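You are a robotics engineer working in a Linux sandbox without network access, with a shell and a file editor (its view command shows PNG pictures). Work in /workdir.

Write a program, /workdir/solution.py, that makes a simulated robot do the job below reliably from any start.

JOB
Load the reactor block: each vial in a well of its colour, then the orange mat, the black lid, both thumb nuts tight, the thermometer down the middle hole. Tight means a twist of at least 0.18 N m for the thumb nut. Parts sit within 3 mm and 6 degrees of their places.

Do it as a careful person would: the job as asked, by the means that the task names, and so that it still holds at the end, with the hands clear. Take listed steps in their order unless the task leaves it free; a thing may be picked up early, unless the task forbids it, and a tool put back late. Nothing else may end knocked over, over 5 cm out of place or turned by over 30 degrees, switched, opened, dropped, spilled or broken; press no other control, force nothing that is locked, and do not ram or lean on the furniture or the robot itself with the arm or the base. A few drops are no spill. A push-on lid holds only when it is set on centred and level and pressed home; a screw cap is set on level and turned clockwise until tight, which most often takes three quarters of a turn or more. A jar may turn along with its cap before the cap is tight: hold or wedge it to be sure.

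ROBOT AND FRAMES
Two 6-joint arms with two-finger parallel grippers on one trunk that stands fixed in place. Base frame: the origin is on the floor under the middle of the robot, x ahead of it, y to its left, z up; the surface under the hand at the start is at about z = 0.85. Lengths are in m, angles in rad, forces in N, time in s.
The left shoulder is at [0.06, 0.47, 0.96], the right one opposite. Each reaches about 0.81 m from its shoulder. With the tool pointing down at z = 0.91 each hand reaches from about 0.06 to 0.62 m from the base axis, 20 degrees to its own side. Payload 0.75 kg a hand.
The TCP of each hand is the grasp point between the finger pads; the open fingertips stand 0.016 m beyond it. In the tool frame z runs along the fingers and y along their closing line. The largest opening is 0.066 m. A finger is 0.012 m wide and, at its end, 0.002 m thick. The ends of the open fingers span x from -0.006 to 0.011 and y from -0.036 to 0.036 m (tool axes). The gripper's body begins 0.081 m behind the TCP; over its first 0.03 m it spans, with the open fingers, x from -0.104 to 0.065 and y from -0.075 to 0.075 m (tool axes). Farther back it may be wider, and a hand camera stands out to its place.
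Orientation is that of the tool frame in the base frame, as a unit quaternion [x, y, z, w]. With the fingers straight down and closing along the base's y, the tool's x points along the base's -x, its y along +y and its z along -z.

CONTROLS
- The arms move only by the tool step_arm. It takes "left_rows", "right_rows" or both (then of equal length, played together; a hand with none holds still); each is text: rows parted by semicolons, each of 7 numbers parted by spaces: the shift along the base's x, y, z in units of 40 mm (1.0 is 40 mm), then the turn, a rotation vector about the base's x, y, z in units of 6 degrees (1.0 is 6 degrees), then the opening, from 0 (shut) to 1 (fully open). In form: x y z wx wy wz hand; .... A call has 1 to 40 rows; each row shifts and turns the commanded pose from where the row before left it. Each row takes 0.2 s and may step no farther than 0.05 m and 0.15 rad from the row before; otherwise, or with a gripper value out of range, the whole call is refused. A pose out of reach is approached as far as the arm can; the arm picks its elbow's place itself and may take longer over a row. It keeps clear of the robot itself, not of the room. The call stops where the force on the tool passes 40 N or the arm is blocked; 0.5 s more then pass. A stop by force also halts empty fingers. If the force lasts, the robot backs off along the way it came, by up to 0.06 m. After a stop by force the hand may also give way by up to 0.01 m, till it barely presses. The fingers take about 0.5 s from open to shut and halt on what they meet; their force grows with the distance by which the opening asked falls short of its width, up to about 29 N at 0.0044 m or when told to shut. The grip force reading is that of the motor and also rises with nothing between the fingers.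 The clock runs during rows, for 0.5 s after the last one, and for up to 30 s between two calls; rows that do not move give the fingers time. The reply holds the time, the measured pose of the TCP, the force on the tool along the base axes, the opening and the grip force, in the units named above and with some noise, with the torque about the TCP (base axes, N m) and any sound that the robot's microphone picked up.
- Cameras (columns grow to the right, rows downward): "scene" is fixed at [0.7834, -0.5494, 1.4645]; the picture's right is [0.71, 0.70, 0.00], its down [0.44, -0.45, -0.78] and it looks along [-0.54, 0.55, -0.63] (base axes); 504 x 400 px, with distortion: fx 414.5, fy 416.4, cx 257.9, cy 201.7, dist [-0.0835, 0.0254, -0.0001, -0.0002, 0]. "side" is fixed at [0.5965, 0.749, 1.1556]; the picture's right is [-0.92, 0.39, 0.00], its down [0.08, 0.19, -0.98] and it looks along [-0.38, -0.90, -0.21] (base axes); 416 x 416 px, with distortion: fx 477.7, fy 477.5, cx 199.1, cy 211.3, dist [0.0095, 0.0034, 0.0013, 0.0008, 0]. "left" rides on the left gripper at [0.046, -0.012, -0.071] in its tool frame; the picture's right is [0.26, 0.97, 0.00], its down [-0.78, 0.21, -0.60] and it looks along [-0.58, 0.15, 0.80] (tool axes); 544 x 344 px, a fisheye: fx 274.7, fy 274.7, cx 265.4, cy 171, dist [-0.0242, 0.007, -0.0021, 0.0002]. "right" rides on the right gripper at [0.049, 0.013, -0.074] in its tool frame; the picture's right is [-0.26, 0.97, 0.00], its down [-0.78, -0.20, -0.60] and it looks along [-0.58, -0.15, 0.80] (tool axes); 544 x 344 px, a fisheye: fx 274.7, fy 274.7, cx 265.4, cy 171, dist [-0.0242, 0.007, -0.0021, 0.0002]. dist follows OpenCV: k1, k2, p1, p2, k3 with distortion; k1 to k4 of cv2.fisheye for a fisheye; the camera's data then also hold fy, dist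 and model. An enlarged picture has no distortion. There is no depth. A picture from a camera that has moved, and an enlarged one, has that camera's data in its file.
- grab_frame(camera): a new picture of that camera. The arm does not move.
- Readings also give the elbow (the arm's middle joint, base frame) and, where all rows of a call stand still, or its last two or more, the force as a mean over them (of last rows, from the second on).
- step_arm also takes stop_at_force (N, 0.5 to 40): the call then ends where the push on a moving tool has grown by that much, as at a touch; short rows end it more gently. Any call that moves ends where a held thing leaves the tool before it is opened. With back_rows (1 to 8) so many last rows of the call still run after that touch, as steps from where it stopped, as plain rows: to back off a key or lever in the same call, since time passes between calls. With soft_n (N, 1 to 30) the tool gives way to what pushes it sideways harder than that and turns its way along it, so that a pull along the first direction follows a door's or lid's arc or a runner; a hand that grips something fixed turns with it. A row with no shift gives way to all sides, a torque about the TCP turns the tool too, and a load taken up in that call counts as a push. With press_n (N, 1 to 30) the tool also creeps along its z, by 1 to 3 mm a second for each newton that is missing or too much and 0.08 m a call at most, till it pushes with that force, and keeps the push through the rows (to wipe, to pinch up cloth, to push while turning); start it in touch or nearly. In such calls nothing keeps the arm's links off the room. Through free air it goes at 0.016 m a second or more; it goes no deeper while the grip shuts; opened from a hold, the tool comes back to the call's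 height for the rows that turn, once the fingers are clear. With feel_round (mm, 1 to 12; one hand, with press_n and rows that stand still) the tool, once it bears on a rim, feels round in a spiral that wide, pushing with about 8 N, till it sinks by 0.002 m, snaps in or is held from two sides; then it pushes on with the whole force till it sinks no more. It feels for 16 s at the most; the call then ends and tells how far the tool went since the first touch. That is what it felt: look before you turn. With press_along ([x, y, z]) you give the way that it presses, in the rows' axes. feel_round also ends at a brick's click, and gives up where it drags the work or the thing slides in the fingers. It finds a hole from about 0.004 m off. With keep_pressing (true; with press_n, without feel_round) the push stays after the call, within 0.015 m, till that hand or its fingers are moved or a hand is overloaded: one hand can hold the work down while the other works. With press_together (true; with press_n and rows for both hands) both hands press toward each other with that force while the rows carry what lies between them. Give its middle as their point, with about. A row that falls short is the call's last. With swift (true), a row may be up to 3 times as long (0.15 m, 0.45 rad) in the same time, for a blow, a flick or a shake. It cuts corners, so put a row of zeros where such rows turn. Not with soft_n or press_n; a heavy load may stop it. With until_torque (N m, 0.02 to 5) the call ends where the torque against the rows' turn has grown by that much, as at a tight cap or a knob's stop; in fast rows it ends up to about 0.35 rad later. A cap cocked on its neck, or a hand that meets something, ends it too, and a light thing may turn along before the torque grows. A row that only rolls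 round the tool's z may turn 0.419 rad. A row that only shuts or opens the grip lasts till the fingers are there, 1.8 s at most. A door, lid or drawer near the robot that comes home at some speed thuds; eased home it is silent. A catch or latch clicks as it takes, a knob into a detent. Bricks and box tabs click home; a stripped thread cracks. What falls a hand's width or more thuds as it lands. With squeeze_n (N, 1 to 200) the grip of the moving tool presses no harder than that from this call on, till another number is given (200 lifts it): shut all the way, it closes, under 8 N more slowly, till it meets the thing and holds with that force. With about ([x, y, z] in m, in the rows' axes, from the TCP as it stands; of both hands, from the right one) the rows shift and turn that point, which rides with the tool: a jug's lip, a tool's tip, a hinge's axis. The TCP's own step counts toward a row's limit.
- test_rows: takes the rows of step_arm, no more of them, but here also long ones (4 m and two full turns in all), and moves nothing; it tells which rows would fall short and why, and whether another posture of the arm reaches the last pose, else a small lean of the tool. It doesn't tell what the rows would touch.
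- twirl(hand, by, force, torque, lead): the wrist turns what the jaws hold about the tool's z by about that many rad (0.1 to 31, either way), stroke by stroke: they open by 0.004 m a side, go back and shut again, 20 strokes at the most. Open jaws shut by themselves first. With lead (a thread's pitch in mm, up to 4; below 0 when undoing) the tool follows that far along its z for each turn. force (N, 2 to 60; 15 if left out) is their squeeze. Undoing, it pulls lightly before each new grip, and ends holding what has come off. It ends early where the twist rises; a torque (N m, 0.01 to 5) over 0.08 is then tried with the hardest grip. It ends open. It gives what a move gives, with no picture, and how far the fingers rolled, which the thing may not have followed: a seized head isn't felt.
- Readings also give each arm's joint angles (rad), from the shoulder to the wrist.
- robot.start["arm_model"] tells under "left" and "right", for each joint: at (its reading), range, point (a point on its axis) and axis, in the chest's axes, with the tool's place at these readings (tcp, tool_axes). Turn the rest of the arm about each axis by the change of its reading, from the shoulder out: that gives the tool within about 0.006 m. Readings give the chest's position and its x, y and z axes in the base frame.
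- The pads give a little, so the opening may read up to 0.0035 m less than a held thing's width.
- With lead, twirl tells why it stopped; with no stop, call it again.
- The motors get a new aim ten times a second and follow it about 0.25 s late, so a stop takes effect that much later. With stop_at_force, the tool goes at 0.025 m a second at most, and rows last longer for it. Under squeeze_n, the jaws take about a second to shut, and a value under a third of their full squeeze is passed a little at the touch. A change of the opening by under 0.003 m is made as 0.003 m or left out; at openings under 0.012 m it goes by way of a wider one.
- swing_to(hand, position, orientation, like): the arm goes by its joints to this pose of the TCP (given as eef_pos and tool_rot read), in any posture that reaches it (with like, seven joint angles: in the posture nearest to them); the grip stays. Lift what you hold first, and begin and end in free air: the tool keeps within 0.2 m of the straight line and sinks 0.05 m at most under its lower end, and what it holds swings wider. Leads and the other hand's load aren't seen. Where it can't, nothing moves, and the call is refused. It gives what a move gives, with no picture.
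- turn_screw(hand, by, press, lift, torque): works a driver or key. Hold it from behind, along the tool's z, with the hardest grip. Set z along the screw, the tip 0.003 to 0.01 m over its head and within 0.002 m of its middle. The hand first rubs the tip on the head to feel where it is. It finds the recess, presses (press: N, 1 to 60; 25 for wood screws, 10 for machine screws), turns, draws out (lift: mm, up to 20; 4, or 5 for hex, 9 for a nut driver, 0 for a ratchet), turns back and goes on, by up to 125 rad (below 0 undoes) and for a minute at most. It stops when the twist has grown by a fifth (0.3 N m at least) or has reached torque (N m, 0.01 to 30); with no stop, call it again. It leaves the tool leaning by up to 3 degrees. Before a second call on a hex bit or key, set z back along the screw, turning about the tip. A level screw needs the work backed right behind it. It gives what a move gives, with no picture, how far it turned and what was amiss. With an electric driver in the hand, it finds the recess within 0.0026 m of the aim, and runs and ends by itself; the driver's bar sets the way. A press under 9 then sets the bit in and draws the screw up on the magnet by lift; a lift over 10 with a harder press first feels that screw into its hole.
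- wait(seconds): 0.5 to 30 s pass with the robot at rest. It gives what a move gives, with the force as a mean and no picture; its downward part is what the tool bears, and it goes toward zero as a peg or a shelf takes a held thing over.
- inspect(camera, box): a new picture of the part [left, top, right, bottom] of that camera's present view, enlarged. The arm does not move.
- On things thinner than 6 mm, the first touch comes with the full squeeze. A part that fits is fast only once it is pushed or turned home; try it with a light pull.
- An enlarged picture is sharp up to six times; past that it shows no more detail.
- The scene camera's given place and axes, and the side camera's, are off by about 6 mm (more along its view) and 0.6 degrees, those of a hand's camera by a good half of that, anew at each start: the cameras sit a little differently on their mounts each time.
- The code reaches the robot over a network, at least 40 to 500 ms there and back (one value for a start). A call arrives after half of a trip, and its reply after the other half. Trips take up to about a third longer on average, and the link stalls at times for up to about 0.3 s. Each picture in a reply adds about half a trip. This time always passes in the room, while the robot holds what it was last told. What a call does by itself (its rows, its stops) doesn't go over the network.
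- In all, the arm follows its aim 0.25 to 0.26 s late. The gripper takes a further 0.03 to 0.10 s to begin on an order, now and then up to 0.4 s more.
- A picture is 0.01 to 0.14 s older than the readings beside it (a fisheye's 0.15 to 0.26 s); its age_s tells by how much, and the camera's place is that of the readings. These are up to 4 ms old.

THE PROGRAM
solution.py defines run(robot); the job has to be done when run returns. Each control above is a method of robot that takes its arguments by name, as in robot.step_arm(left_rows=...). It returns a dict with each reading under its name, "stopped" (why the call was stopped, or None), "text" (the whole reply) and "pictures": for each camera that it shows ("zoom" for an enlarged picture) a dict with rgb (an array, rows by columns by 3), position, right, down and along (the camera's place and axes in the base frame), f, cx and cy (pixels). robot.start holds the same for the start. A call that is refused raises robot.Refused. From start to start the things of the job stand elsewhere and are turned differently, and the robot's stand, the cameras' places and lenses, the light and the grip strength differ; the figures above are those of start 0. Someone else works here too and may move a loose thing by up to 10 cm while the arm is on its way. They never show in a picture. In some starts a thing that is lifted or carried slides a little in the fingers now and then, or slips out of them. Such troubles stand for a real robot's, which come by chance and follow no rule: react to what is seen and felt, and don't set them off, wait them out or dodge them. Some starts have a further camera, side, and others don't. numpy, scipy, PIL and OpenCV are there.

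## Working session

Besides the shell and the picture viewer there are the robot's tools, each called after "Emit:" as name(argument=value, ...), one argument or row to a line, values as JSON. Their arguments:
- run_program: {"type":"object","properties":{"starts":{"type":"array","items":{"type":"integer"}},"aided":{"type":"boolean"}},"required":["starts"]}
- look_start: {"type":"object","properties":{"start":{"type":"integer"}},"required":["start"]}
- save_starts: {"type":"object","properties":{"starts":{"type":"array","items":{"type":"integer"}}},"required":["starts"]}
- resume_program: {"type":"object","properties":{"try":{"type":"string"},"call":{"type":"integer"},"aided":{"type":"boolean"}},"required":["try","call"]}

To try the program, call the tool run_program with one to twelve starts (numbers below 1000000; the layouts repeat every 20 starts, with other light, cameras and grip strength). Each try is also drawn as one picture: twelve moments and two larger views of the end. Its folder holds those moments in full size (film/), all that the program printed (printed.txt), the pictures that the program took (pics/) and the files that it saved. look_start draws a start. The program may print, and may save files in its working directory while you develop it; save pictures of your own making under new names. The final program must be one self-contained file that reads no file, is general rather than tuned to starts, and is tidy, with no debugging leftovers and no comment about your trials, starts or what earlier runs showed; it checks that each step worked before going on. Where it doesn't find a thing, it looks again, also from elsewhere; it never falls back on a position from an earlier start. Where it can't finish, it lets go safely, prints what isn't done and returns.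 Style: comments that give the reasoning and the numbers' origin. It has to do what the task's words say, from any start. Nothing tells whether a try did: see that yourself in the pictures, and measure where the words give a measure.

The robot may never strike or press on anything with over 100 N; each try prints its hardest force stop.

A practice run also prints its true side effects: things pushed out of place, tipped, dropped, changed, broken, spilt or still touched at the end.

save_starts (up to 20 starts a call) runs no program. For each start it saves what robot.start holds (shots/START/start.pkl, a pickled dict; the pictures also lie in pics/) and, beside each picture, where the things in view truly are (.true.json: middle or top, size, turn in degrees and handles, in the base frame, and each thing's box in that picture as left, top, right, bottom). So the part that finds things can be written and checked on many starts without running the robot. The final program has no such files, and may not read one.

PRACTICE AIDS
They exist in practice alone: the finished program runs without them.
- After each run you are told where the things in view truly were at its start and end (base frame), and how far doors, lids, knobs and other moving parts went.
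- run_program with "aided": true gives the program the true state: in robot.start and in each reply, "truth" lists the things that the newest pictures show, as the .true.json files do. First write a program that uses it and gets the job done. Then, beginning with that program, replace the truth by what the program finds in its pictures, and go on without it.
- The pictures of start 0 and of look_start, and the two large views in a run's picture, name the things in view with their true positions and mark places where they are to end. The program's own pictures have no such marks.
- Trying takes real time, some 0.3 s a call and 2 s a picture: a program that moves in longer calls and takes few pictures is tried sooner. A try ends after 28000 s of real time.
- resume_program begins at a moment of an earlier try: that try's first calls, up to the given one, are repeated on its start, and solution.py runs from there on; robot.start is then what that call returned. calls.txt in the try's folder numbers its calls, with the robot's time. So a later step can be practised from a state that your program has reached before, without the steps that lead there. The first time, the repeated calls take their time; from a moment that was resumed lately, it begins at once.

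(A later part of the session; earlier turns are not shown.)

```bash
cd /workdir/runs/003_start0; ls -R; cat calls.txt; cut -c1-600 printed.txt | grep -v "^left_\|^chest" | head -150
```

```text
.:
calls.txt
film
film.png
pics
printed.txt
solution.py

./film:
00_0s.png
01_0s.png
02_5s.png
03_5s.png
04_5s.png
05_5s.png
06_11s.png
07_11s.png
08_11s.png
09_11s.png
10_11s.png
11_11s.png

./pics:
000_left.json
000_left.png
000_right.json
000_right.png
000_scene.json
000_scene.png
000_side.json
000_side.png
003_right.json
003_right.png
004_zoom.json
004_zoom.png
005_zoom.json
005_zoom.png
006_zoom.json
006_zoom.png
007_zoom.json
007_zoom.png
009_zoom.json
009_zoom.png
010_zoom.json
010_zoom.png
011_zoom.json
011_zoom.png
012_zoom.json
012_zoom.png
1 1.1 s step_arm
2 2.5 s wait
3 2.9 s grab_frame
4 3.5 s inspect
5 4.0 s inspect
6 4.6 s inspect
7 5.2 s inspect
8 5.8 s inspect
9 6.4 s inspect
10 7.0 s inspect
11 7.7 s inspect
12 8.3 s test_rows
13 9.6 s swing_to
14 11.2 s step_arm
['Refused', '_answer', '_n', 'start']
[{'name': 'reactor block', 'centre': [0.391, -0.184, 0.891], 'size': [0.208, 0.058, 0.083], 'yaw': -84.0, 'tilt': 0, 'foot_top_z': [0.85, 0.933]}, {'name': 'red vial', 'centre': [0.433, -0.032, 0.872], 'size': [0.015, 0.015, 0.045], 'yaw': 105.0, 'tilt': 0, 'foot_top_z': [0.85, 0.895]}, {'name': 'yellow vial', 'centre': [0.329, 0.196, 0.872], 'size': [0.015, 0.015, 0.045], 'yaw': 158.0, 'tilt': 0, 'foot_top_z': [0.85, 0.895]}, {'name': 'green vial', 'centre': [0.268, -0.027, 0.872], 'size': [0.015, 0.015, 0.045], 'yaw': -74.0, 'tilt': 0, 'foot_top_z': [0.85, 0.895]}, {'name': 'blue vial', 'cen
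--- step real 1.10 ['stopped', 'text', 'time', 'left_eef_pos', 'left_tool_rot', 'left_wrist_force', 'left_ft_torque', 'left_gripper_width', 'left_grip_force', 'left_joint angles', 'left_elbow', 'right_eef_pos', 'right_tool_rot', 'right_wrist_force', 'right_ft_torque', 'right_gripper_width', 'right_grip_force', 'right_joint angles', 'right_elbow', "right joints allow a turn about the tool's z of", 'chest position', 'chest axes', 'truth', 'pictures']
time: 1.1
right_eef_pos: [0.3433, -0.2381, 1.0339]
right_tool_rot: [-0.002, 1.0, -0.005, -0.005]
right_wrist_force: [5.5, 4.8, 4.1]
right_ft_torque: [-0.15, 0.13, 0.0]
right_gripper_width: 0.0661
right_grip_force: 0.0
right_joint angles: [0.688, 0.037, 0.0, 1.614, 0.0, 1.506, 0.684]
right_elbow: [0.114, -0.425, 1.2579]
right joints allow a turn about the tool's z of: [2.269, -3.665]
{}
--- wait real 0.98 ['stopped', 'text', 'time', 'left_eef_pos', 'left_tool_rot', 'left_wrist_force', 'left_mean force', 'left_ft_torque', 'left_gripper_width', 'left_grip_force', 'left_joint angles', 'left_elbow', 'right_eef_pos', 'right_tool_rot', 'right_wrist_force', 'right_mean force', 'right_ft_torque', 'right_gripper_width', 'right_grip_force', 'right_joint angles', 'right_elbow', 'chest position', 'chest axes', 'truth', 'pictures']
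time: 2.5
right_eef_pos: [0.3429, -0.2383, 1.0332]
right_tool_rot: [-0.002, 1.0, -0.005, -0.006]
right_wrist_force: [5.9, 4.9, 4.6]
right_mean force: [5.92, 4.44, 4.5]
right_ft_torque: [-0.21, 0.18, 0.04]
right_gripper_width: 0.0661
right_grip_force: 0.1
right_joint angles: [0.688, 0.035, 0.0, 1.618, 0.0, 1.504, 0.684]
right_elbow: [0.114, -0.425, 1.2579]
{}
--- grab real 1.72 ['stopped', 'text', 'taken', 'truth', 'pictures']
taken
{'right': ((344, 544, 3), {'position': array([ 0.2953, -0.2251,  1.1084]), 'right': array([ 0.2529,  0.9673, -0.0151]), 'down': array([ 0.7832, -0.1955,  0.5903]), 'along': array([ 0.568, -0.161, -0.807]), 'f': 274.7, 'cx': 265.4, 'cy': 171.0, 'fy': 274.7, 'dist': array([-0.0242,  0.007 , -0.0021,  0.0002]), 'model': 'fisheye', 'age_s': 0.232})}
--- insp real 1.76 ['stopped', 'text', '1.74 times; it has an f, cx and cy of its own', 'truth', 'pictures']
1.74 times; it has an f, cx and cy of its own
{'zoom': ((544, 544, 3), {'position': array([ 0.2953, -0.2251,  1.1083]), 'right': array([ 0.2529,  0.9674, -0.0152]), 'down': array([ 0.7833, -0.1955,  0.5902]), 'along': array([ 0.5679, -0.1611, -0.8071]), 'f': 477.2, 'cx': 130.7, 'cy': 451.4, 'age_s': 0.224})}
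--- insp real 1.80 ['stopped', 'text', '5.28 times; it has an f, cx and cy of its own', 'truth', 'pictures']
5.28 times; it has an f, cx and cy of its own
{'zoom': ((544, 544, 3), {'position': array([ 0.2952, -0.2252,  1.1082]), 'right': array([ 0.2528,  0.9674, -0.0153]), 'down': array([ 0.7833, -0.1954,  0.5901]), 'along': array([ 0.5678, -0.1612, -0.8071]), 'f': 1451.4, 'cx': -78.7, 'cy': 747.1, 'age_s': 0.21})}
--- insp real 1.76 ['stopped', 'text', '5.69 times; it has an f, cx and cy of its own', 'truth', 'pictures']
5.69 times; it has an f, cx and cy of its own
{'zoom': ((544, 544, 3), {'position': array([0.2341, 0.0571, 1.1437]), 'right': array([-0.2526,  0.9674,  0.0127]), 'down': array([0.782 , 0.1964, 0.5916]), 'along': array([ 0.5698,  0.1593, -0.8062]), 'f': 1562.2, 'cx': 212.6, 'cy': 666.8, 'age_s': 0.153})}
--- insp real 1.76 ['stopped', 'text', '5.82 times; it has an f, cx and cy of its own', 'truth', 'pictures']
5.82 times; it has an f, cx and cy of its own
{'zoom': ((544, 544, 3), {'position': array([0.2341, 0.0571, 1.1437]), 'right': array([-0.2527,  0.9674,  0.0125]), 'down': array([0.782 , 0.1965, 0.5916]), 'along': array([ 0.5698,  0.1592, -0.8062]), 'f': 1597.6, 'cx': 397.2, 'cy': 95.1, 'age_s': 0.178})}
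--- insp real 1.37 ['stopped', 'text', '3.20 times; it has an f, cx and cy of its own', 'truth', 'pictures']
3.20 times; it has an f, cx and cy of its own
{'zoom': ((416, 416, 3), {'position': array([0.5965, 0.749 , 1.1556]), 'right': array([-0.9196,  0.393 ,  0.    ]), 'down': array([ 0.0826,  0.1933, -0.9777]), 'along': array([-0.3842, -0.899 , -0.2102]), 'f': 1528.7, 'cx': 221.1, 'cy': -75.6, 'age_s': 0.059})}
--- insp real 1.10 ['stopped', 'text', '2.31 times; it has an f, cx and cy of its own', 'truth', 'pictures']
2.31 times; it has an f, cx and cy of its own
{'zoom': ((416, 416, 3), {'position': array([0.5965, 0.749 , 1.1556]), 'right': array([-0.9196,  0.393 ,  0.    ]), 'down': array([ 0.0826,  0.1933, -0.9777]), 'along': array([-0.3842, -0.899 , -0.2102]), 'f': 1104.4, 'cx': 413.7, 'cy': 118.6, 'age_s': 0.057})}
--- insp real 1.44 ['stopped', 'text', '2.61 times; it has an f, cx and cy of its own', 'truth', 'pictures']
2.61 times; it has an f, cx and cy of its own
{'zoom': ((396, 504, 3), {'position': array([ 0.7834, -0.5494,  1.4645]), 'right': array([0.7134, 0.7008, 0.    ]), 'down': array([ 0.4409, -0.4488, -0.7773]), 'along': array([-0.5447,  0.5545, -0.6291]), 'f': 1081.8, 'cx': 246.2, 'cy': 4.4, 'age_s': 0.092})}
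--- insp real 1.21 ['stopped', 'text', '0.95 times; it has an f, cx and cy of its own', 'truth', 'pictures']
0.95 times; it has an f, cx and cy of its own
{'zoom': ((396, 504, 3), {'position': array([ 0.7834, -0.5494,  1.4645]), 'right': array([0.7134, 0.7008, 0.    ]), 'down': array([ 0.4409, -0.4488, -0.7773]), 'along': array([-0.5447,  0.5545, -0.6291]), 'f': 393.4, 'cx': 256.7, 'cy': 199.3, 'age_s': 0.078})}
--- test real 0.53 ['stopped', 'text', 'right hand would fall short', 'truth', 'pictures']
right hand would fall short: row 1 (row 1: the arm is stretched; short by 0.125 m and 0.0 rad; no clear posture reaches the last pose from here)
{}
--- swing real 0.93 ['stopped', 'text', 'time', 'left_eef_pos', 'left_tool_rot', 'left_wrist_force', 'left_ft_torque', 'left_gripper_width', 'left_grip_force', 'left_joint angles', 'left_elbow', 'right_eef_pos', 'right_tool_rot', 'right_wrist_force', 'right_ft_torque', 'right_gripper_width', 'right_grip_force', 'right_joint angles', 'right_elbow', 'chest position', 'chest axes', 'truth', 'pictures']
time: 9.6
right_eef_pos: [0.3575, -0.2042, 1.0132]
right_tool_rot: [-0.003, 1.0, -0.008, -0.009]
right_wrist_force: [-8.5, -7.3, -3.9]
right_ft_torque: [-0.18, 0.19, 0.02]
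right_gripper_width: 0.0661
right_grip_force: 0.0
right_joint angles: [0.73, 0.157, 0.0, 1.529, 0.0, 1.48, 0.724]
right_elbow: [0.139, -0.4001, 1.2471]
{}
--- step real 1.34 ['stopped', 'text', 'time', 'left_eef_pos', 'left_tool_rot', 'left_wrist_force', 'left_mean force', 'left_ft_torque', 'left_gripper_width', 'left_grip_force', 'left_joint angles', 'left_elbow', 'right_eef_pos', 'right_tool_rot', 'right_wrist_force', 'right_mean force', 'right_ft_torque', 'right_gripper_width', 'right_grip_force', 'right_joint angles', 'right_elbow', "right joints allow a turn about the tool's z of", 'chest position', 'chest axes', 'truth', 'pictures']
time: 11.2
right_eef_pos: [0.3588, -0.2028, 1.0131]
right_tool_rot: [-0.002, 1.0, -0.007, -0.007]
right_wrist_force: [-4.4, -3.3, -1.4]
right_mean force: [-6.03, -5.61, -2.7]
right_ft_torque: [-0.23, 0.17, 0.0]
right_gripper_width: 0.0196
right_grip_force: 0.1
right_joint angles: [0.73, 0.161, 0.0, 1.524, 0.0, 1.478, 0.726]
right_elbow: [0.1399, -0.3991, 1.2471]
right joints allow a turn about the tool's z of: [2.269, -3.665]
{}
[{'name': 'reactor block', 'centre': [0.391, -0.184, 0.891], 'size': [0.208, 0.058, 0.083], 'yaw': -84.0, 'tilt': 0, 'foot_top_z': [0.85, 0.933]}, {'name': 'red vial', 'centre': [0.433, -0.032, 0.872], 'size': [0.015, 0.015, 0.045], 'yaw': 105.0, 'tilt': 0, 'foot_top_z': [0.85, 0.895]}, {'name': 'yellow vial', 'centre': [0.329, 0.196, 0.872], 'size': [0.015, 0.015, 0.045], 'yaw': 158.0, 'tilt': 0, 'foot_top_z': [0.85, 0.895]}, {'name': 'green vial', 'centre': [0.268, -0.027, 0.872], 'size': [0.015, 0.015, 0.045], 'yaw': -74.0, 'tilt': 0, 'foot_top_z': [0.85, 0.895]}, {'name': 'blue vial', 'cen
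```

```bash
cd /workdir; cat > dev/mont.py <<'E'
import sys,cv2,numpy as np
def mont(files,out,cols=3,size=520,label=True):
    ims=[]
    for f in files:
        im=cv2.imread(f) if isinstance(f,str) else f
        s=size/max(im.shape[:2]); im=cv2.resize(im,None,fx=s,fy=s,interpolation=cv2.INTER_AREA if s<1 else cv2.INTER_CUBIC)
        if label and isinstance(f,str): cv2.putText(im,f.split('/')[-1][:-4],(4,16),0,0.5,(255,0,255),1)
        ims.append(im)
    H=max(i.shape[0] for i in ims); W=max(i.shape[1] for i in ims)
    rows=(len(ims)+cols-1)//cols
    o=np.zeros((rows*H,cols*W,3),np.uint8)
    for k,i in enumerate(ims): o[k//cols*H:k//cols*H+i.shape[0],k%cols*W:k%cols*W+i.shape[1]]=i
    cv2.imwrite(out,o)
if __name__=='__main__':
    mont(sys.argv[4:],sys.argv[1],int(sys.argv[2]),int(sys.argv[3]))
E
python3 dev/mont.py v/a.png 3 520 runs/003_start0/pics/0{04,05,06,07,09,10,11}_zoom.png runs/003_start0/pics/003_right.png
```

```text
(no output)
```

View /workdir/v/a.png

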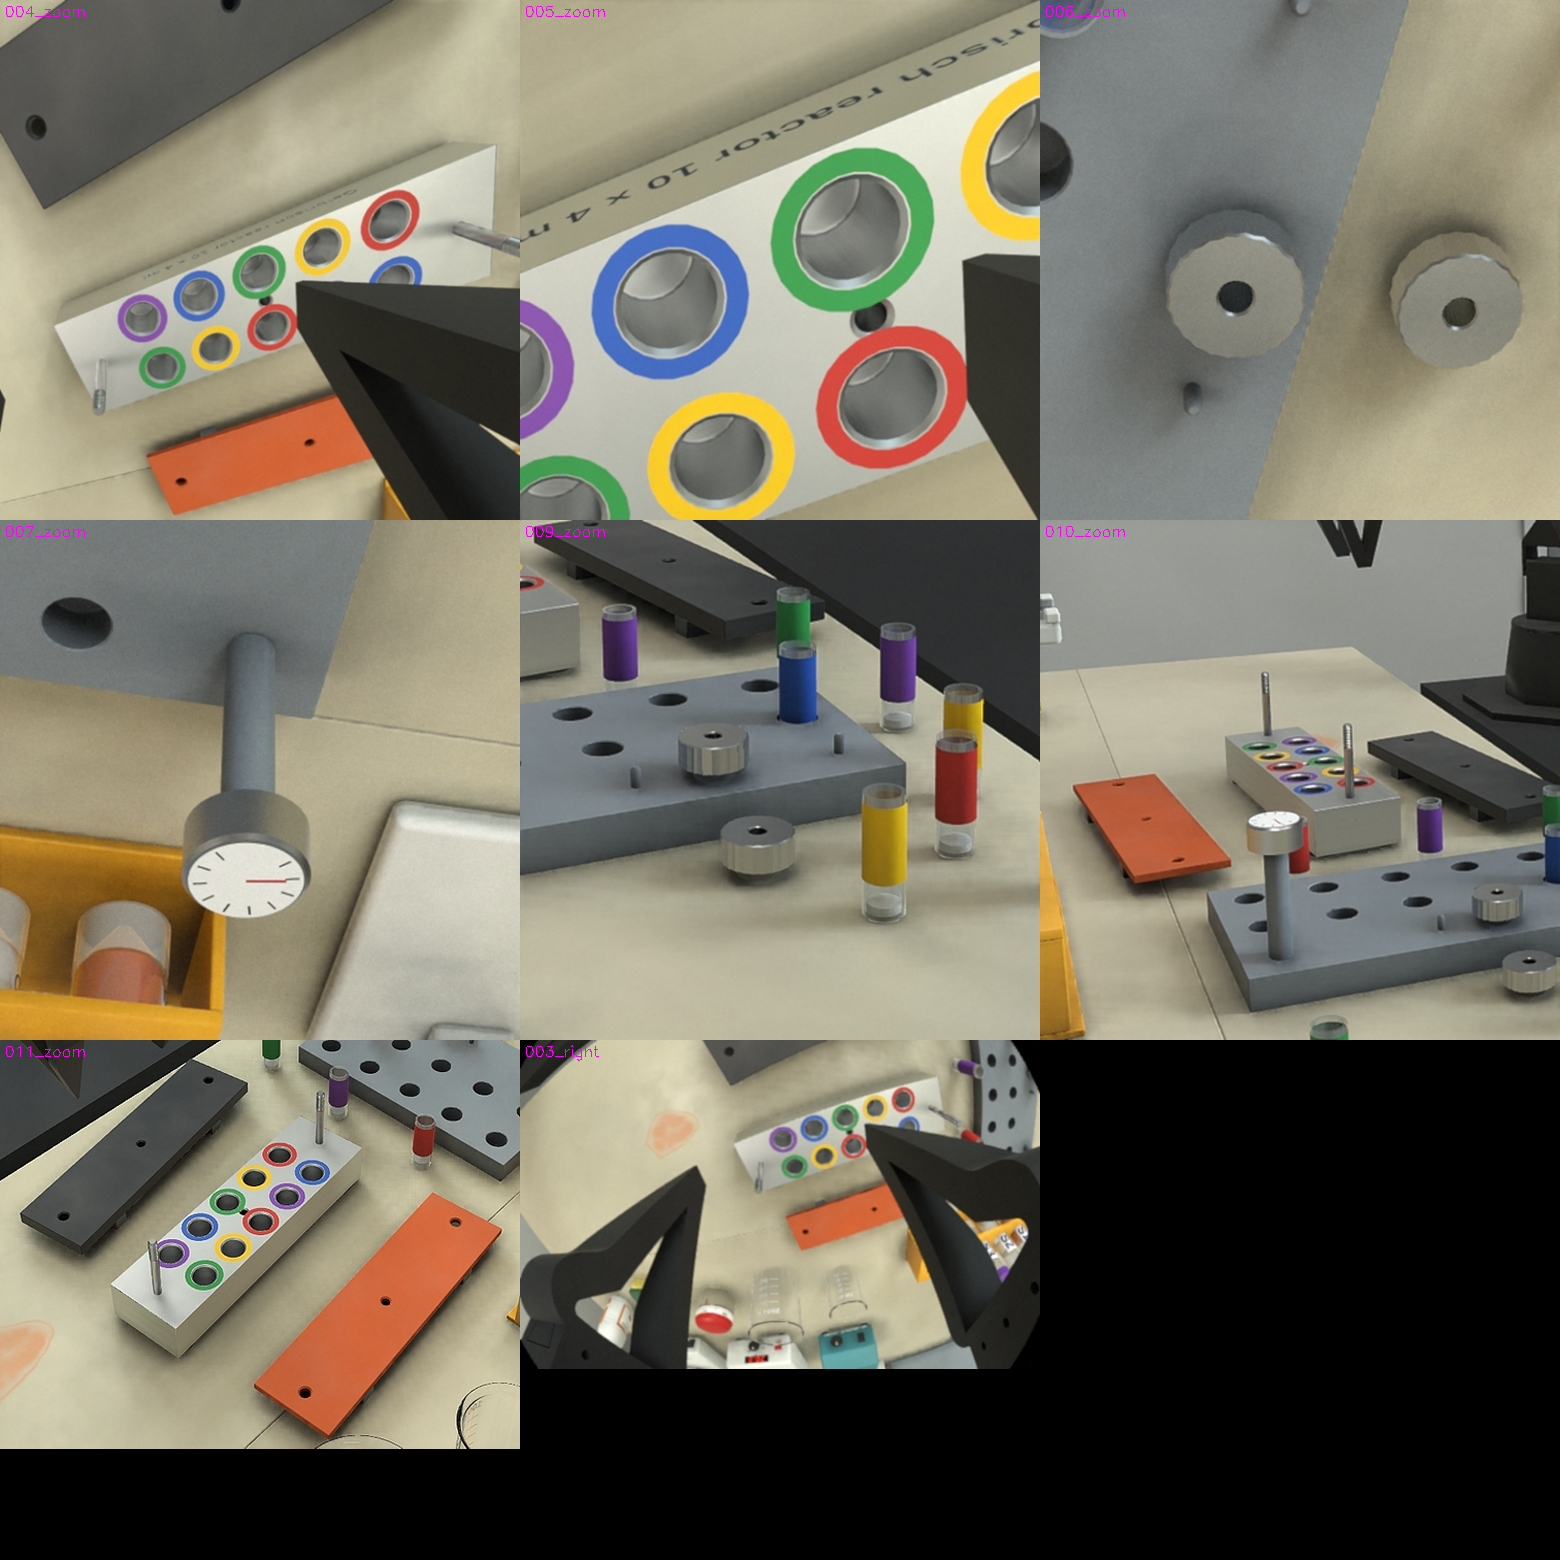

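```bash
cd /workdir
cat > dev/base.py <<'E'
import time, pickle, numpy as np, cv2
from scipy.spatial.transform import Rotation as Rot
def rv(v): return Rot.from_rotvec(v).as_matrix()
def lg(R): return Rot.from_matrix(R).as_rotvec()
DOWN=np.diag([-1.,1,-1])
class Log:
    def __init__(s,robot):
        s.r=robot; s.log=[('start',{},robot.start)]; s.last=robot.start; s.Refused=robot.Refused
        s.cmd={h:s.pose(h) for h in('left','right')}; s.g={'left':1.,'right':1.}
    def call(s,name,**k):
        t=time.time(); r=getattr(s.r,name)(**k); r['real']=time.time()-t
        s.log.append((name,k,r))
        if 'left_eef_pos' in r: s.last=r; r['cmd']=dict(s.cmd)
        return r
    def pose(s,h): return np.array(s.last[h+'_eef_pos']),Rot.from_quat(s.last[h+'_tool_rot']).as_matrix()
    def go(s,h,p,R,g=None,hold=0,step=0.04,**k):
        if g is not None: s.g[h]=g
        p0,R0=s.cmd[h]; d=np.array(p)-p0; w=lg(R@R0.T)
        n=int(max(1,np.ceil(np.linalg.norm(d)/step),np.ceil(np.linalg.norm(w)/0.14)))
        row=' '.join('%.5f'%x for x in np.r_[d/n/0.04,w/n/np.radians(6),s.g[h]])
        rows=[row]*n+['0 0 0 0 0 0 %.4f'%s.g[h]]*hold
        s.cmd[h]=(np.array(p,float),R)
        return s.call('step_arm',**{h+'_rows':';'.join(rows)},**k)
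    def zoom(s,h,pts,margin=12):
        p,R=s.pose(h); c=s.r.start['pictures'][h]
        p0=np.array(s.r.start[h+'_eef_pos']);R0=Rot.from_quat(s.r.start[h+'_tool_rot']).as_matrix()
        C=R@R0.T@np.c_[c['right'],c['down'],c['along']]; o=p+R@R0.T@(c['position']-p0)
        X=(np.array(pts)-o)@C
        uv=cv2.fisheye.projectPoints(X[None].astype(float),np.zeros(3),np.zeros(3),np.array([[c['f'],0,c['cx']],[0,c['fy'],c['cy']],[0,0,1]]),c['dist'])[0][0]
        b=np.r_[uv.min(0)-margin,uv.max(0)+margin]; b=np.clip(b,0,[544,344,544,344])
        return s.call('inspect',camera=h,box=[int(x) for x in b])
    def save(s,n): pickle.dump(s.log,open(n,'wb'))
E
cat > dev/e1.py <<'E'
def run(robot):
    L=Log(robot); h='right'
    p=np.array([0.36,-0.2,1.02])
    L.go(h,p,DOWN,hold=3)
    for ax in range(3):
        e=np.eye(3)[ax]
        for sg,n in((1,8),(-1,10),(1,3)):
            for i in range(n):
                p=p+sg*e*0.0015
                r=L.go(h,p,DOWN)
                print(ax,np.round((np.array(r[h+'_eef_pos'])-p)*1000,1),r[h+'_wrist_force'],r['time'])
    for i in range(4):
        r=L.call('wait',seconds=2.0); print('wait',np.round((np.array(r[h+'_eef_pos'])-p)*1000,1),r[h+'_wrist_force'])
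    b=[t for t in robot.start['truth'] if t['name']=='reactor block'][0]
    c=np.array(b['centre']); a=np.radians(b['yaw']); u=np.array([np.cos(a),np.sin(a),0]); v=np.array([-u[1],u[0],0])
    pts=[c+i*u*0.075+j*v*0.03 for i in(-1,1) for j in(-1,1)]
    rng=np.random.default_rng(1)
    for i in range(26):
        yaw=rng.uniform(-1.2,1.9) if i%2 else rng.uniform(-0.3,0.9)
        R=rv([rng.uniform(-.3,.3),rng.uniform(-.3,.3),0])@rv([0,0,yaw])@DOWN
        p=c-R@np.array([0.025,0,1*rng.uniform(0.08,0.16)])+np.r_[rng.uniform(-.03,.03,2),0]
        t=L.call('test_rows',right_rows=' '.join('%.4f'%x for x in np.r_[(p-L.cmd[h][0])/.04,lg(R@L.cmd[h][1].T)/np.radians(6),1]))
        if 'short' in t['text'] and 'would fall' in t['text']: print(t['text']); continue
        r=L.go(h,p,R,hold=3)
        L.zoom(h,pts)
    L.save('e1.pkl')
E
cat dev/base.py dev/e1.py > solution.py
```

```text
(no output)
```

Emit:
run_program(
  starts=[0,3,8,15],
  aided=true,
)

```text
start 0: the program ran to its end; ended at 180 s after 142 calls; force stops 0; side effects: none; picture: runs/004_start0/film.png
truly, at the start (base frame, m): reactor block middle [0.391, -0.184, 0.891], turned -84.0 degrees; red vial middle [0.433, -0.032, 0.872], turned 105.0 degrees; yellow vial middle [0.329, 0.196, 0.872], turned 158.0 degrees; green vial middle [0.268, -0.027, 0.872], turned -74.0 degrees; blue vial middle [0.259, 0.208, 0.872], turned 115.0 degrees; purple vial middle [0.349, -0.034, 0.872], turned -95.0 degrees; blue vial middle [0.301, 0.055, 0.876], turned 138.0 degrees; purple vial middle [0.247, 0.04, 0.872], turned 89.0 degrees; red vial middle [0.283, 0.161, 0.872], turned -157.0 degrees; yellow vial middle [0.258, 0.119, 0.872], turned 40.0 degrees; green vial middle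 [0.477, 0.232, 0.872], turned 76.0 degrees; seal mat middle [0.504, -0.164, 0.862], turned -85.0 degrees; reactor lid middle [0.275, -0.179, 0.865], turned -80.0 degrees; thermometer middle [0.469, 0.097, 0.904], turned -90.0 degrees; thumb nut middle [0.354, 0.098, 0.876], turned -144.0 degrees; thumb nut middle [0.356, 0.148, 0.858], turned 16.0 degrees
truly, at the end (base frame, m): reactor block middle [0.391, -0.184, 0.891], turned -84.0 degrees; red vial middle [0.433, -0.032, 0.872], turned 105.0 degrees; yellow vial middle [0.329, 0.196, 0.872], turned 158.0 degrees; green vial middle [0.268, -0.027, 0.872], turned -74.0 degrees; blue vial middle [0.259, 0.208, 0.872], turned 115.0 degrees; purple vial middle [0.349, -0.034, 0.872], turned -95.0 degrees; blue vial middle [0.301, 0.055, 0.876], turned 138.0 degrees; purple vial middle [0.247, 0.04, 0.872], turned 89.0 degrees; red vial middle [0.283, 0.161, 0.872], turned -157.0 degrees; yellow vial middle [0.258, 0.119, 0.872], turned 40.0 degrees; green vial middle [0.477, 0.232, 0.872], turned 76.0 degrees; seal mat middle [0.504, -0.164, 0.862], turned -85.0 degrees; reactor lid middle [0.275, -0.179, 0.865], turned -80.0 degrees; thermometer middle [0.469, 0.097, 0.904], turned -90.0 degrees; thumb nut middle [0.354, 0.098, 0.876], turned -144.0 degrees; thumb nut middle [0.356, 0.148, 0.858], turned 16.0 degrees
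 [ 0.1 -0.6 -4.4] [4.8, 3.3, -0.9] 24.2
0 [-1.4 -0.6 -4.3] [-0.9, -0.4, -3.7] 25.3
1 [-1.1 -1.8 -3.9] [-4.6, -3.4, -5.4] 26.4
1 [-0.6 -2.5 -2.6] [-6.3, -6.6, -5.7] 27.5
1 [-0.1 -3.3 -1.4] [-7.5, -7.1, -5.7] 28.6
1 [-0.9 -2.8 -1. ] [-9.3, -9.0, -5.7] 29.8
1 [-0.9 -3.  -0.3] [-9.1, -8.8, -5.6] 30.8
1 [-0.4 -2.7  0.5] [-8.5, -8.9, -5.3] 31.9
1 [-0.2 -2.2 -0.2] [-8.7, -8.8, -5.3] 33.0
1 [-1.1 -2.   0. ] [-7.7, -7.3, -3.6] 34.2
1 [-1.  -0.4  0.1] [-4.1, -4.0, -1.0] 35.3
1 [-1.   1.1  0.1] [-1.6, 0.2, 0.9] 36.4
1 [-0.5  2.1  0.1] [4.0, 3.5, 4.0] 37.5
1 [-0.7  1.6 -2.4] [7.8, 7.6, 3.9] 38.6
1 [-1.   1.3 -4.9] [9.7, 9.7, 3.5] 39.8
1 [-0.6  2.  -5.2] [10.7, 11.0, 2.9] 40.9
1 [-0.6  2.1 -5.5] [11.1, 10.8, 3.7] 42.0
1 [ 0.1  1.8 -6.1] [11.0, 12.1, 4.3] 43.1
1 [-0.5  1.1 -5.9] [11.2, 10.1, 3.4] 44.1
1 [-1.8  1.3 -5.7] [11.5, 10.6, 4.3] 45.2
1 [-1.9 -0.3 -5.7] [2.1, 4.1, -2.9] 46.3
1 [-1.8 -1.8 -5.4] [-4.5, -3.1, -5.0] 47.4
1 [-1.3 -2.8 -5. ] [-4.2, -4.6, -6.0] 48.5
2 [-1.3 -2.3 -4.3] [-5.2, -4.6, -6.9] 49.6
2 [-0.9 -2.2 -4.7] [-4.0, -4.0, -5.2] 50.8
2 [-0.9 -2.2 -4.1] [-5.4, -4.6, -5.6] 51.9
2 [-0.5 -1.8 -3.8] [-5.4, -4.9, -6.7] 53.1
2 [-0.6 -2.2 -3.5] [-5.4, -4.7, -5.7] 54.2
2 [-0.7 -1.9 -3.9] [-5.4, -5.5, -6.2] 55.4
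2 [-0.4 -1.7 -2.7] [-5.9, -5.2, -5.6] 56.5
2 [-0.5 -1.9 -3.1] [-5.4, -5.7, -5.7] 57.7
2 [-0.2 -1.6 -1.5] [0.9, 0.1, 0.2] 58.8
2 [ 0.3 -1.1 -0.3] [5.5, 4.3, 3.7] 59.8
2 [ 0.7 -0.7  0.8] [5.6, 3.9, 5.2] 60.9
2 [ 0.8 -0.5  0.4] [5.0, 4.3, 5.1] 62.0
2 [ 0.7 -0.4  0.4] [5.0, 4.8, 4.9] 63.1
2 [ 0.7 -0.5  0.4] [5.5, 4.3, 4.4] 64.2
2 [ 1.1 -0.2  1.7] [3.3, 1.8, 4.0] 65.4
2 [ 0.8 -0.4  1.6] [4.2, 2.8, 5.2] 66.6
2 [ 0.5 -0.5  1.3] [5.0, 3.9, 5.0] 67.7
2 [ 0.2 -0.9  0.4] [4.9, 3.6, 4.8] 68.8
2 [ 0.1 -0.9 -1.2] [-0.4, 0.8, 0.7] 69.9
2 [-0.5 -1.5 -2.7] [-3.6, -3.7, -2.9] 71.0
2 [-0.9 -1.9 -3.4] [-5.7, -5.7, -5.9] 72.2
wait [-0.7 -1.7 -2.7] [-4.4, -4.0, -4.3]
wait [-0.5 -1.4 -2.3] [-3.3, -2.9, -3.0]
wait [-0.6 -1.1 -2. ] [-2.3, -2.8, -2.4]
wait [-0.5 -0.9 -1.8] [-1.9, -1.7, -1.6]
right hand would fall short: row 1 (row 1: joint 5 at its end (1 is at the shoulder); short by 0.004 m and 0.017 rad; no clear posture reaches the last pose from here; it does with the tool turned by [0.489, -0.192, 0.017] rad about the base axes)
right hand would fall short: row 1 (row 1: joint 5 at its end (1 is at the shoulder); short by 0.013 m and 0.122 rad; no clear posture reaches the last pose from here; it does with the tool turned by [0.436, -0.297, -0.017] rad about the base axes)

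start 3: the program ran to its end; ended at 154 s after 142 calls; force stops 0; side effects: none; picture: runs/004_start3/film.png
truly, at the start (base frame, m): reactor block middle [0.378, -0.171, 0.891], turned -90.0 degrees; red vial middle [0.479, 0.148, 0.872], turned 160.0 degrees; yellow vial middle [0.379, 0.237, 0.872], turned 109.0 degrees; green vial middle [0.412, -0.034, 0.872], turned -28.0 degrees; blue vial middle [0.259, 0.048, 0.872], turned 127.0 degrees; purple vial middle [0.391, 0.193, 0.872], turned 156.0 degrees; blue vial middle [0.427, 0.055, 0.876], turned 163.0 degrees; purple vial middle [0.353, -0.042, 0.872], turned -80.0 degrees; red vial middle [0.468, -0.041, 0.872], turned 171.0 degrees; yellow vial middle [0.386, 0.154, 0.872], turned 3.0 degrees; green vial middle [0.441, 0.146, 0.872], turned -24.0 degrees; seal mat middle [0.473, -0.173, 0.862], turned -96.0 degrees; reactor lid middle [0.278, -0.155, 0.865], turned -92.0 degrees; thermometer middle [0.469, 0.097, 0.904], turned -90.0 degrees; thumb nut middle [0.269, 0.151, 0.858], turned 95.0 degrees; thumb nut middle [0.325, 0.158, 0.858], turned -33.0 degrees
truly, at the end (base frame, m): reactor block middle [0.378, -0.171, 0.891], turned -90.0 degrees; red vial middle [0.479, 0.148, 0.872], turned 160.0 degrees; yellow vial middle [0.379, 0.237, 0.872], turned 109.0 degrees; green vial middle [0.412, -0.034, 0.872], turned -28.0 degrees; blue vial middle [0.259, 0.048, 0.872], turned 127.0 degrees; purple vial middle [0.391, 0.193, 0.872], turned 156.0 degrees; blue vial middle [0.427, 0.055, 0.876], turned 163.0 degrees; purple vial middle [0.353, -0.042, 0.872], turned -80.0 degrees; red vial middle [0.468, -0.041, 0.872], turned 171.0 degrees; yellow vial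 middle [0.386, 0.154, 0.872], turned 3.0 degrees; green vial middle [0.441, 0.146, 0.872], turned -24.0 degrees; seal mat middle [0.473, -0.173, 0.862], turned -96.0 degrees; reactor lid middle [0.278, -0.155, 0.865], turned -92.0 degrees; thermometer middle [0.469, 0.097, 0.904], turned -90.0 degrees; thumb nut middle [0.269, 0.151, 0.858], turned 95.0 degrees; thumb nut middle [0.325, 0.158, 0.858], turned -33.0 degrees
-0.1] 20.2
0 [-2.6 -1.8 -4.3] [1.3, 1.0, -3.2] 21.1
0 [-2.7 -2.  -3.6] [-4.9, -3.8, -6.0] 22.1
1 [-2.2 -3.3 -2.5] [-5.8, -5.4, -5.3] 23.0
1 [-2.4 -4.  -1.8] [-8.0, -7.4, -5.4] 24.0
1 [-1.7 -4.2 -0.4] [-8.6, -9.2, -4.8] 24.9
1 [-2.5 -3.8 -0.8] [-8.6, -9.9, -5.2] 25.8
1 [-2.5 -4.3  0. ] [-10.0, -8.7, -5.4] 26.8
1 [-2.  -3.9 -0.2] [-8.7, -7.9, -5.0] 27.7
1 [-2.4 -3.9 -0.7] [-8.3, -8.8, -4.4] 28.6
1 [-2.7 -4.  -0.9] [-8.1, -9.0, -4.8] 29.6
1 [-2.2 -2.  -0.6] [-2.7, -1.6, -0.5] 30.6
1 [-2.  -0.7 -0.7] [2.4, 2.5, 3.2] 31.6
1 [-1.5 -0.1 -0.7] [3.9, 5.0, 3.8] 32.5
1 [-0.8  0.7 -0.9] [6.5, 6.0, 4.2] 33.5
1 [ 0.1  0.2 -1.5] [7.2, 6.4, 3.0] 34.4
1 [-0.3  0.4 -3.2] [9.1, 8.8, 3.6] 35.4
1 [ 0.   0.7 -4.4] [9.5, 9.3, 4.0] 36.3
1 [-0.2  0.8 -5.5] [11.8, 10.5, 2.9] 37.3
1 [-0.5  1.  -5.9] [11.0, 11.3, 2.3] 38.2
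1 [-0.5  0.2 -5.1] [12.0, 10.7, 3.4] 39.2
1 [-0.6 -1.4 -5. ] [7.7, 6.2, 0.7] 40.1
1 [-0.9 -2.6 -4.9] [2.6, 1.7, -2.1] 41.0
1 [-1.4 -3.4 -4.7] [-3.0, -3.4, -5.1] 41.9
2 [-1.8 -3.5 -6. ] [-2.6, -2.0, -5.9] 42.9
2 [-2.  -3.5 -5.9] [-2.5, -2.9, -5.9] 43.8
2 [-2.  -3.5 -6.1] [-2.1, -3.2, -6.6] 44.8
2 [-1.4 -3.2 -5.3] [-2.6, -3.1, -5.9] 45.7
2 [-1.4 -3.  -5.5] [-3.9, -1.9, -6.3] 46.7
2 [-1.4 -3.  -5.9] [-2.7, -2.6, -5.5] 47.6
2 [-1.4 -2.9 -6.2] [-4.2, -3.1, -5.4] 48.6
2 [-1.4 -3.1 -5.7] [-3.2, -2.9, -5.8] 49.5
2 [-1.3 -2.9 -4. ] [1.4, 1.0, -0.7] 50.4
2 [-0.4 -2.  -2.3] [3.6, 3.8, 2.2] 51.4
2 [ 0.  -1.6 -0.8] [3.5, 4.3, 2.5] 52.4
2 [ 0.3 -1.3  0.2] [6.1, 5.0, 4.0] 53.4
2 [ 0.6 -1.2  0.8] [5.8, 5.3, 4.4] 54.3
2 [ 0.5 -1.1  0.9] [5.1, 5.3, 4.7] 55.2
2 [ 0.5 -1.3  1.1] [5.4, 4.6, 4.2] 56.2
2 [ 0.4 -1.3  1.8] [4.9, 3.1, 4.7] 57.1
2 [ 0.3 -1.3  1.3] [5.3, 3.4, 4.7] 58.1
2 [ 0.2 -1.4  1.9] [5.4, 4.1, 4.4] 59.0
2 [ 0.  -1.5  0.1] [6.2, 4.7, 3.5] 59.9
2 [-0.6 -2.1 -1.4] [-0.5, -0.7, -2.2] 60.9
2 [-1.3 -2.7 -2.8] [-4.5, -3.9, -4.5] 61.8
wait [-1.2 -2.5 -2.3] [-3.0, -3.1, -4.9]
wait [-1.2 -2.4 -1.7] [-1.4, -2.6, -3.5]
wait [-1.1 -2.2 -1.3] [-1.6, -1.5, -1.7]
wait [-1.1 -2.4 -1.2] [1.1, 2.5, 0.0]
right hand would fall short: row 1 (row 1: joint 5 at its end (1 is at the shoulder); short by 0.004 m and 0.017 rad; no clear posture reaches the last pose from here; it does with the tool turned by [0.489, -0.192, 0.0] rad about the base axes)
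right hand would fall short: row 1 (row 1: joint 5 at its end (1 is at the shoulder); short by 0.012 m and 0.122 rad; no clear posture reaches the last pose from here; it does with the tool turned by [0.436, -0.297, -0.017] rad about the base axes)

start 8: the program ran to its end; ended at 134 s after 140 calls; force stops 0; side effects: none; picture: runs/004_start8/film.png
truly, at the start (base frame, m): reactor block middle [0.382, -0.164, 0.891], turned -89.0 degrees; red vial middle [0.36, 0.156, 0.872], turned 152.0 degrees; yellow vial middle [0.441, -0.079, 0.872], turned 128.0 degrees; green vial middle [0.412, 0.173, 0.872], turned 83.0 degrees; blue vial middle [0.302, 0.148, 0.872], turned 173.0 degrees; purple vial middle [0.419, 0.241, 0.872], turned -124.0 degrees; blue vial middle [0.248, 0.022, 0.872], turned 122.0 degrees; purple vial middle [0.246, -0.027, 0.872], turned -73.0 degrees; red vial middle [0.419, -0.034, 0.872], turned 23.0 degrees; yellow vial middle [0.324, 0.214, 0.872], turned 28.0 degrees; green vial middle [0.458, 0.187, 0.872], turned -121.0 degrees; seal mat middle [0.496, -0.228, 0.862], turned -90.0 degrees; reactor lid middle [0.265, -0.16, 0.865], turned -95.0 degrees; thermometer middle [0.469, 0.097, 0.904], turned -90.0 degrees; thumb nut middle [0.297, -0.042, 0.858], turned -26.0 degrees; thumb nut middle [0.372, 0.057, 0.876], turned -132.0 degrees
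truly, at the end (base frame, m): reactor block middle [0.382, -0.164, 0.891], turned -89.0 degrees; red vial middle [0.36, 0.156, 0.872], turned 152.0 degrees; yellow vial middle [0.441, -0.079, 0.872], turned 128.0 degrees; green vial middle [0.412, 0.173, 0.872], turned 83.0 degrees; blue vial middle [0.302, 0.148, 0.872], turned 173.0 degrees; purple vial middle [0.419, 0.241, 0.872], turned -124.0 degrees; blue vial middle [0.248, 0.022, 0.872], turned 122.0 degrees; purple vial middle [0.246, -0.027, 0.872], turned -73.0 degrees; red vial middle [0.419, -0.034, 0.872], turned 23.0 degrees; yellow vial middle [0.324, 0.214, 0.872], turned 28.0 degrees; green vial middle [0.458, 0.187, 0.872], turned -121.0 degrees; seal mat middle [0.496, -0.228, 0.862], turned -90.0 degrees; reactor lid middle [0.265, -0.16, 0.865], turned -95.0 degrees; thermometer middle [0.469, 0.097, 0.904], turned -90.0 degrees; thumb nut middle [0.297, -0.042, 0.858], turned -26.0 degrees; thumb nut middle [0.372, 0.057, 0.876], turned -132.0 degrees
-8.6, -4.7] 22.8
1 [-1.5 -2.9 -0.4] [-9.1, -8.9, -5.4] 23.6
1 [-1.4 -3.8  0. ] [-9.3, -9.0, -4.4] 24.4
1 [-1.6 -3.6 -0.4] [-8.7, -9.2, -5.3] 25.3
1 [-1.7 -3.3  0. ] [-8.8, -9.3, -5.6] 26.1
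1 [-1.6 -1.7  0.1] [-4.3, -3.5, -1.2] 26.9
1 [-1.6 -0.2  0.1] [0.4, -0.1, 0.3] 27.8
1 [-0.7  0.3 -0.2] [6.2, 5.3, 4.4] 28.6
1 [-0.8  1.1 -1. ] [6.4, 6.1, 4.6] 29.4
1 [-0.3  0.6 -2.3] [7.4, 7.3, 3.9] 30.2
1 [-0.7  1.2 -3.7] [10.1, 9.0, 3.8] 31.1
1 [-0.7  1.4 -4.7] [11.6, 10.6, 4.1] 31.9
1 [-0.8  1.8 -5.6] [11.6, 9.9, 3.4] 32.8
1 [-0.1  1.7 -5.2] [11.5, 10.6, 2.6] 33.6
1 [-0.8  1.5 -5.7] [12.1, 10.9, 3.2] 34.4
1 [-0.9 -0.1 -5.7] [7.5, 6.4, 0.4] 35.2
1 [-0.9 -1.6 -5.5] [3.7, 3.8, -2.8] 36.1
1 [-1.4 -2.6 -5.1] [-2.4, -2.6, -6.1] 36.9
2 [-1.2 -2.5 -5.2] [-3.5, -4.0, -6.1] 37.7
2 [-1.6 -2.9 -6.2] [-3.2, -2.1, -5.9] 38.6
2 [-1.1 -2.5 -5.6] [-3.4, -3.1, -6.5] 39.4
2 [-1.4 -2.8 -6.9] [-2.4, -1.7, -6.6] 40.2
2 [-1.1 -2.4 -6.9] [-2.0, -1.5, -5.3] 41.0
2 [-1.3 -2.3 -6.1] [-2.8, -2.5, -6.8] 41.9
2 [-1.3 -2.5 -6.2] [-2.7, -3.3, -6.5] 42.7
2 [-0.9 -2.1 -5.5] [-3.5, -2.4, -6.6] 43.5
2 [-0.9 -2.  -3.8] [3.3, 2.2, -1.1] 44.4
2 [-0.3 -1.6 -2.5] [3.9, 3.3, 1.2] 45.2
2 [ 0.1 -1.3 -1. ] [3.2, 2.4, 1.8] 46.0
2 [ 0.9 -0.5 -0.2] [6.5, 4.8, 5.0] 46.9
2 [ 0.9 -0.5  0.6] [7.5, 5.1, 5.0] 47.7
2 [ 0.5 -0.8 -0. ] [7.9, 6.2, 4.7] 48.5
2 [ 0.7 -0.5  1. ] [5.4, 4.8, 4.7] 49.4
2 [ 0.1 -1.   0.5] [6.4, 5.1, 4.2] 50.2
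2 [ 0.  -1.1 -0.5] [6.0, 5.6, 5.0] 51.0
2 [ 0.4 -0.7  0.8] [4.2, 3.6, 4.2] 51.9
2 [ 0.4 -0.7 -0.8] [4.7, 2.6, 1.0] 52.7
2 [-0.1 -1.1 -2.3] [0.5, 1.3, -1.1] 53.5
2 [-1.2 -1.8 -3.5] [-1.0, -2.0, -3.2] 54.4
wait [-1.2 -1.7 -3. ] [-1.8, -1.7, -3.6]
wait [-0.8 -1.8 -2.6] [-1.1, -2.7, -3.4]
wait [-0.8 -1.7 -2.2] [-0.3, -0.4, -2.2]
wait [-0.9 -1.4 -2.2] [-0.6, -0.6, -1.7]
right hand would fall short: row 1 (row 1: joint 5 at its end (1 is at the shoulder); short by 0.008 m and 0.07 rad; no clear posture reaches the last pose from here; it does with the tool turned by [0.489, -0.192, 0.0] rad about the base axes)
right hand would fall short: row 1 (row 1: joint 5 at its end (1 is at the shoulder); short by 0.015 m and 0.157 rad; no clear posture reaches the last pose from here; it does with the tool turned by [0.436, -0.297, -0.017] rad about the base axes)
right hand would fall short: row 1 (row 1: joint 5 at its end (1 is at the shoulder); short by 0.003 m and 0.017 rad; no clear posture reaches the last pose from here; it does with the tool turned by [0.524, 0.017, -0.052] rad about the base axes)

start 15: the program ran to its end; ended at 150 s after 138 calls; force stops 0; side effects: none; picture: runs/004_start15/film.png
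truly, at the start (base frame, m): reactor block middle [0.397, -0.138, 0.891], turned -84.0 degrees; red vial middle [0.372, 0.246, 0.872], turned 180.0 degrees; yellow vial middle [0.443, 0.25, 0.872], turned 75.0 degrees; green vial middle [0.42, 0.215, 0.872], turned 178.0 degrees; blue vial middle [0.247, 0.224, 0.872], turned -31.0 degrees; purple vial middle [0.471, 0.214, 0.872], turned 65.0 degrees; blue vial middle [0.313, 0.007, 0.872], turned -167.0 degrees; purple vial middle [0.317, 0.198, 0.872], turned 142.0 degrees; red vial middle [0.248, 0.075, 0.872], turned -78.0 degrees; yellow vial middle [0.375, 0.201, 0.872], turned 99.0 degrees; green vial middle [0.25, -0.011, 0.872], turned -2.0 degrees; seal mat middle [0.497, -0.203, 0.862], turned -96.0 degrees; reactor lid middle [0.286, -0.203, 0.865], turned -105.0 degrees; thermometer middle [0.469, 0.147, 0.904], turned -90.0 degrees; thumb nut middle [0.356, 0.099, 0.876], turned -176.0 degrees; thumb nut middle [0.411, 0.005, 0.858], turned 126.0 degrees
truly, at the end (base frame, m): reactor block middle [0.397, -0.138, 0.891], turned -84.0 degrees; red vial middle [0.372, 0.246, 0.872], turned 180.0 degrees; yellow vial middle [0.443, 0.25, 0.872], turned 75.0 degrees; green vial middle [0.42, 0.215, 0.872], turned 178.0 degrees; blue vial middle [0.247, 0.224, 0.872], turned -31.0 degrees; purple vial middle [0.471, 0.214, 0.872], turned 65.0 degrees; blue vial middle [0.313, 0.007, 0.872], turned -167.0 degrees; purple vial middle [0.317, 0.198, 0.872], turned 142.0 degrees; red vial middle [0.248, 0.075, 0.872], turned -78.0 degrees; yellow vial middle [0.375, 0.201, 0.872], turned 99.0 degrees; green vial middle [0.25, -0.011, 0.872], turned -2.0 degrees; seal mat middle [0.497, -0.203, 0.862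], turned -96.0 degrees; reactor lid middle [0.286, -0.203, 0.865], turned -105.0 degrees; thermometer middle [0.469, 0.147, 0.904], turned -90.0 degrees; thumb nut middle [0.356, 0.099, 0.876], turned -176.0 degrees; thumb nut middle [0.411, 0.005, 0.858], turned 126.0 degrees
9.3, -9.6, -5.8] 29.0
1 [-1.3 -3.3  0.9] [-8.0, -7.4, -4.0] 29.9
1 [-1.2 -1.7  1. ] [-6.2, -4.6, -2.5] 30.9
1 [-1.2 -0.2  1.1] [0.2, 0.3, 1.0] 31.8
1 [-1.   0.6  1. ] [2.3, 2.1, 1.0] 32.8
1 [-0.1  1.1  0.8] [6.5, 6.4, 3.3] 33.7
1 [-0.1  0.9 -0.7] [8.1, 7.7, 4.5] 34.7
1 [-0.3  0.7 -2.9] [11.6, 9.6, 3.7] 35.6
1 [ 0.3  1.1 -3. ] [10.5, 9.7, 3.4] 36.6
1 [ 0.4  0.7 -4.3] [11.7, 11.6, 4.4] 37.5
1 [ 0.2  1.4 -3.2] [11.0, 11.2, 3.5] 38.5
1 [ 0.3  1.3 -3.6] [11.9, 11.4, 2.8] 39.4
1 [ 0.2 -0.2 -3.5] [9.9, 7.6, 3.2] 40.4
1 [ 0.2 -1.8 -3.5] [1.4, 0.0, -2.4] 41.3
1 [-0.2 -2.6 -3.3] [-3.4, -4.2, -3.8] 42.2
2 [-0.1 -2.4 -3.6] [-4.0, -4.3, -6.0] 43.2
2 [-0.4 -2.6 -4.7] [-4.1, -4.1, -6.6] 44.2
2 [-0.3 -2.7 -4.8] [-4.5, -4.1, -6.5] 45.2
2 [-0.7 -2.4 -5.3] [-3.0, -3.4, -7.3] 46.2
2 [-0.9 -1.7 -5.4] [-4.0, -3.5, -6.8] 47.2
2 [-1.1 -1.8 -6.1] [-2.7, -3.0, -7.5] 48.1
2 [-1.  -1.9 -6.8] [-2.3, -1.5, -7.4] 49.1
2 [-1.  -1.7 -7.2] [-1.2, -2.0, -7.2] 50.0
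2 [-0.9 -1.6 -5.3] [-0.3, -0.5, -5.5] 51.0
2 [-0.8 -1.6 -3.4] [3.0, 1.7, -0.2] 51.9
2 [ 0.1 -1.1 -1.7] [5.5, 4.6, 2.8] 52.9
2 [ 0.5 -0.8 -0.2] [5.8, 5.7, 4.3] 53.8
2 [ 0.5 -0.4  0.2] [7.8, 7.8, 4.9] 54.8
2 [ 0.4 -0.2  0.5] [7.5, 6.9, 5.2] 55.8
2 [ 0.6 -0.4  1.1] [6.7, 6.9, 5.0] 56.7
2 [ 0.7 -0.1  1.9] [7.0, 6.0, 4.8] 57.7
2 [ 0.8 -0.5  2. ] [6.8, 5.0, 4.7] 58.7
2 [ 0.5 -0.2  2. ] [6.2, 5.8, 4.7] 59.7
2 [ 0.4 -0.3  0.3] [4.2, 3.6, 2.0] 60.6
2 [ 0.4 -0.3 -1.3] [1.8, 2.4, 0.2] 61.5
2 [-0.4 -0.9 -2.9] [-1.0, -1.7, -3.1] 62.5
wait [-0.3 -0.8 -2.5] [-0.9, -0.8, -2.9]
wait [-0.3 -0.8 -2. ] [-0.7, -0.4, -2.8]
wait [-0.2 -0.7 -1.7] [0.4, 0.6, -1.6]
wait [-0.3 -0.9 -1.3] [0.4, -0.1, -1.4]
right hand would fall short: row 1 (row 1: the arm is stretched; short by 0.023 m and 0.192 rad; no clear posture reaches the last pose from here; it does with the tool turned by [0.489, -0.192, 0.0] rad about the base axes)
right hand would fall short: row 1 (row 1: joint 5 at its end (1 is at the shoulder); short by 0.014 m and 0.262 rad; no clear posture reaches the last pose from here; it does with the tool turned by [0.506, -0.087, -0.105] rad about the base axes)
right hand would fall short: row 1 (row 1: the arm is stretched; short by 0.027 m and 0.297 rad; no clear posture reaches the last pose from here)
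right hand would fall short: row 1 (row 1: joint 5 at its end (1 is at the shoulder); short by 0.018 m and 0.157 rad; no clear posture reaches the last pose from here; it does with the tool turned by [0.384, -0.349, 0.07] rad about the base axes)
```

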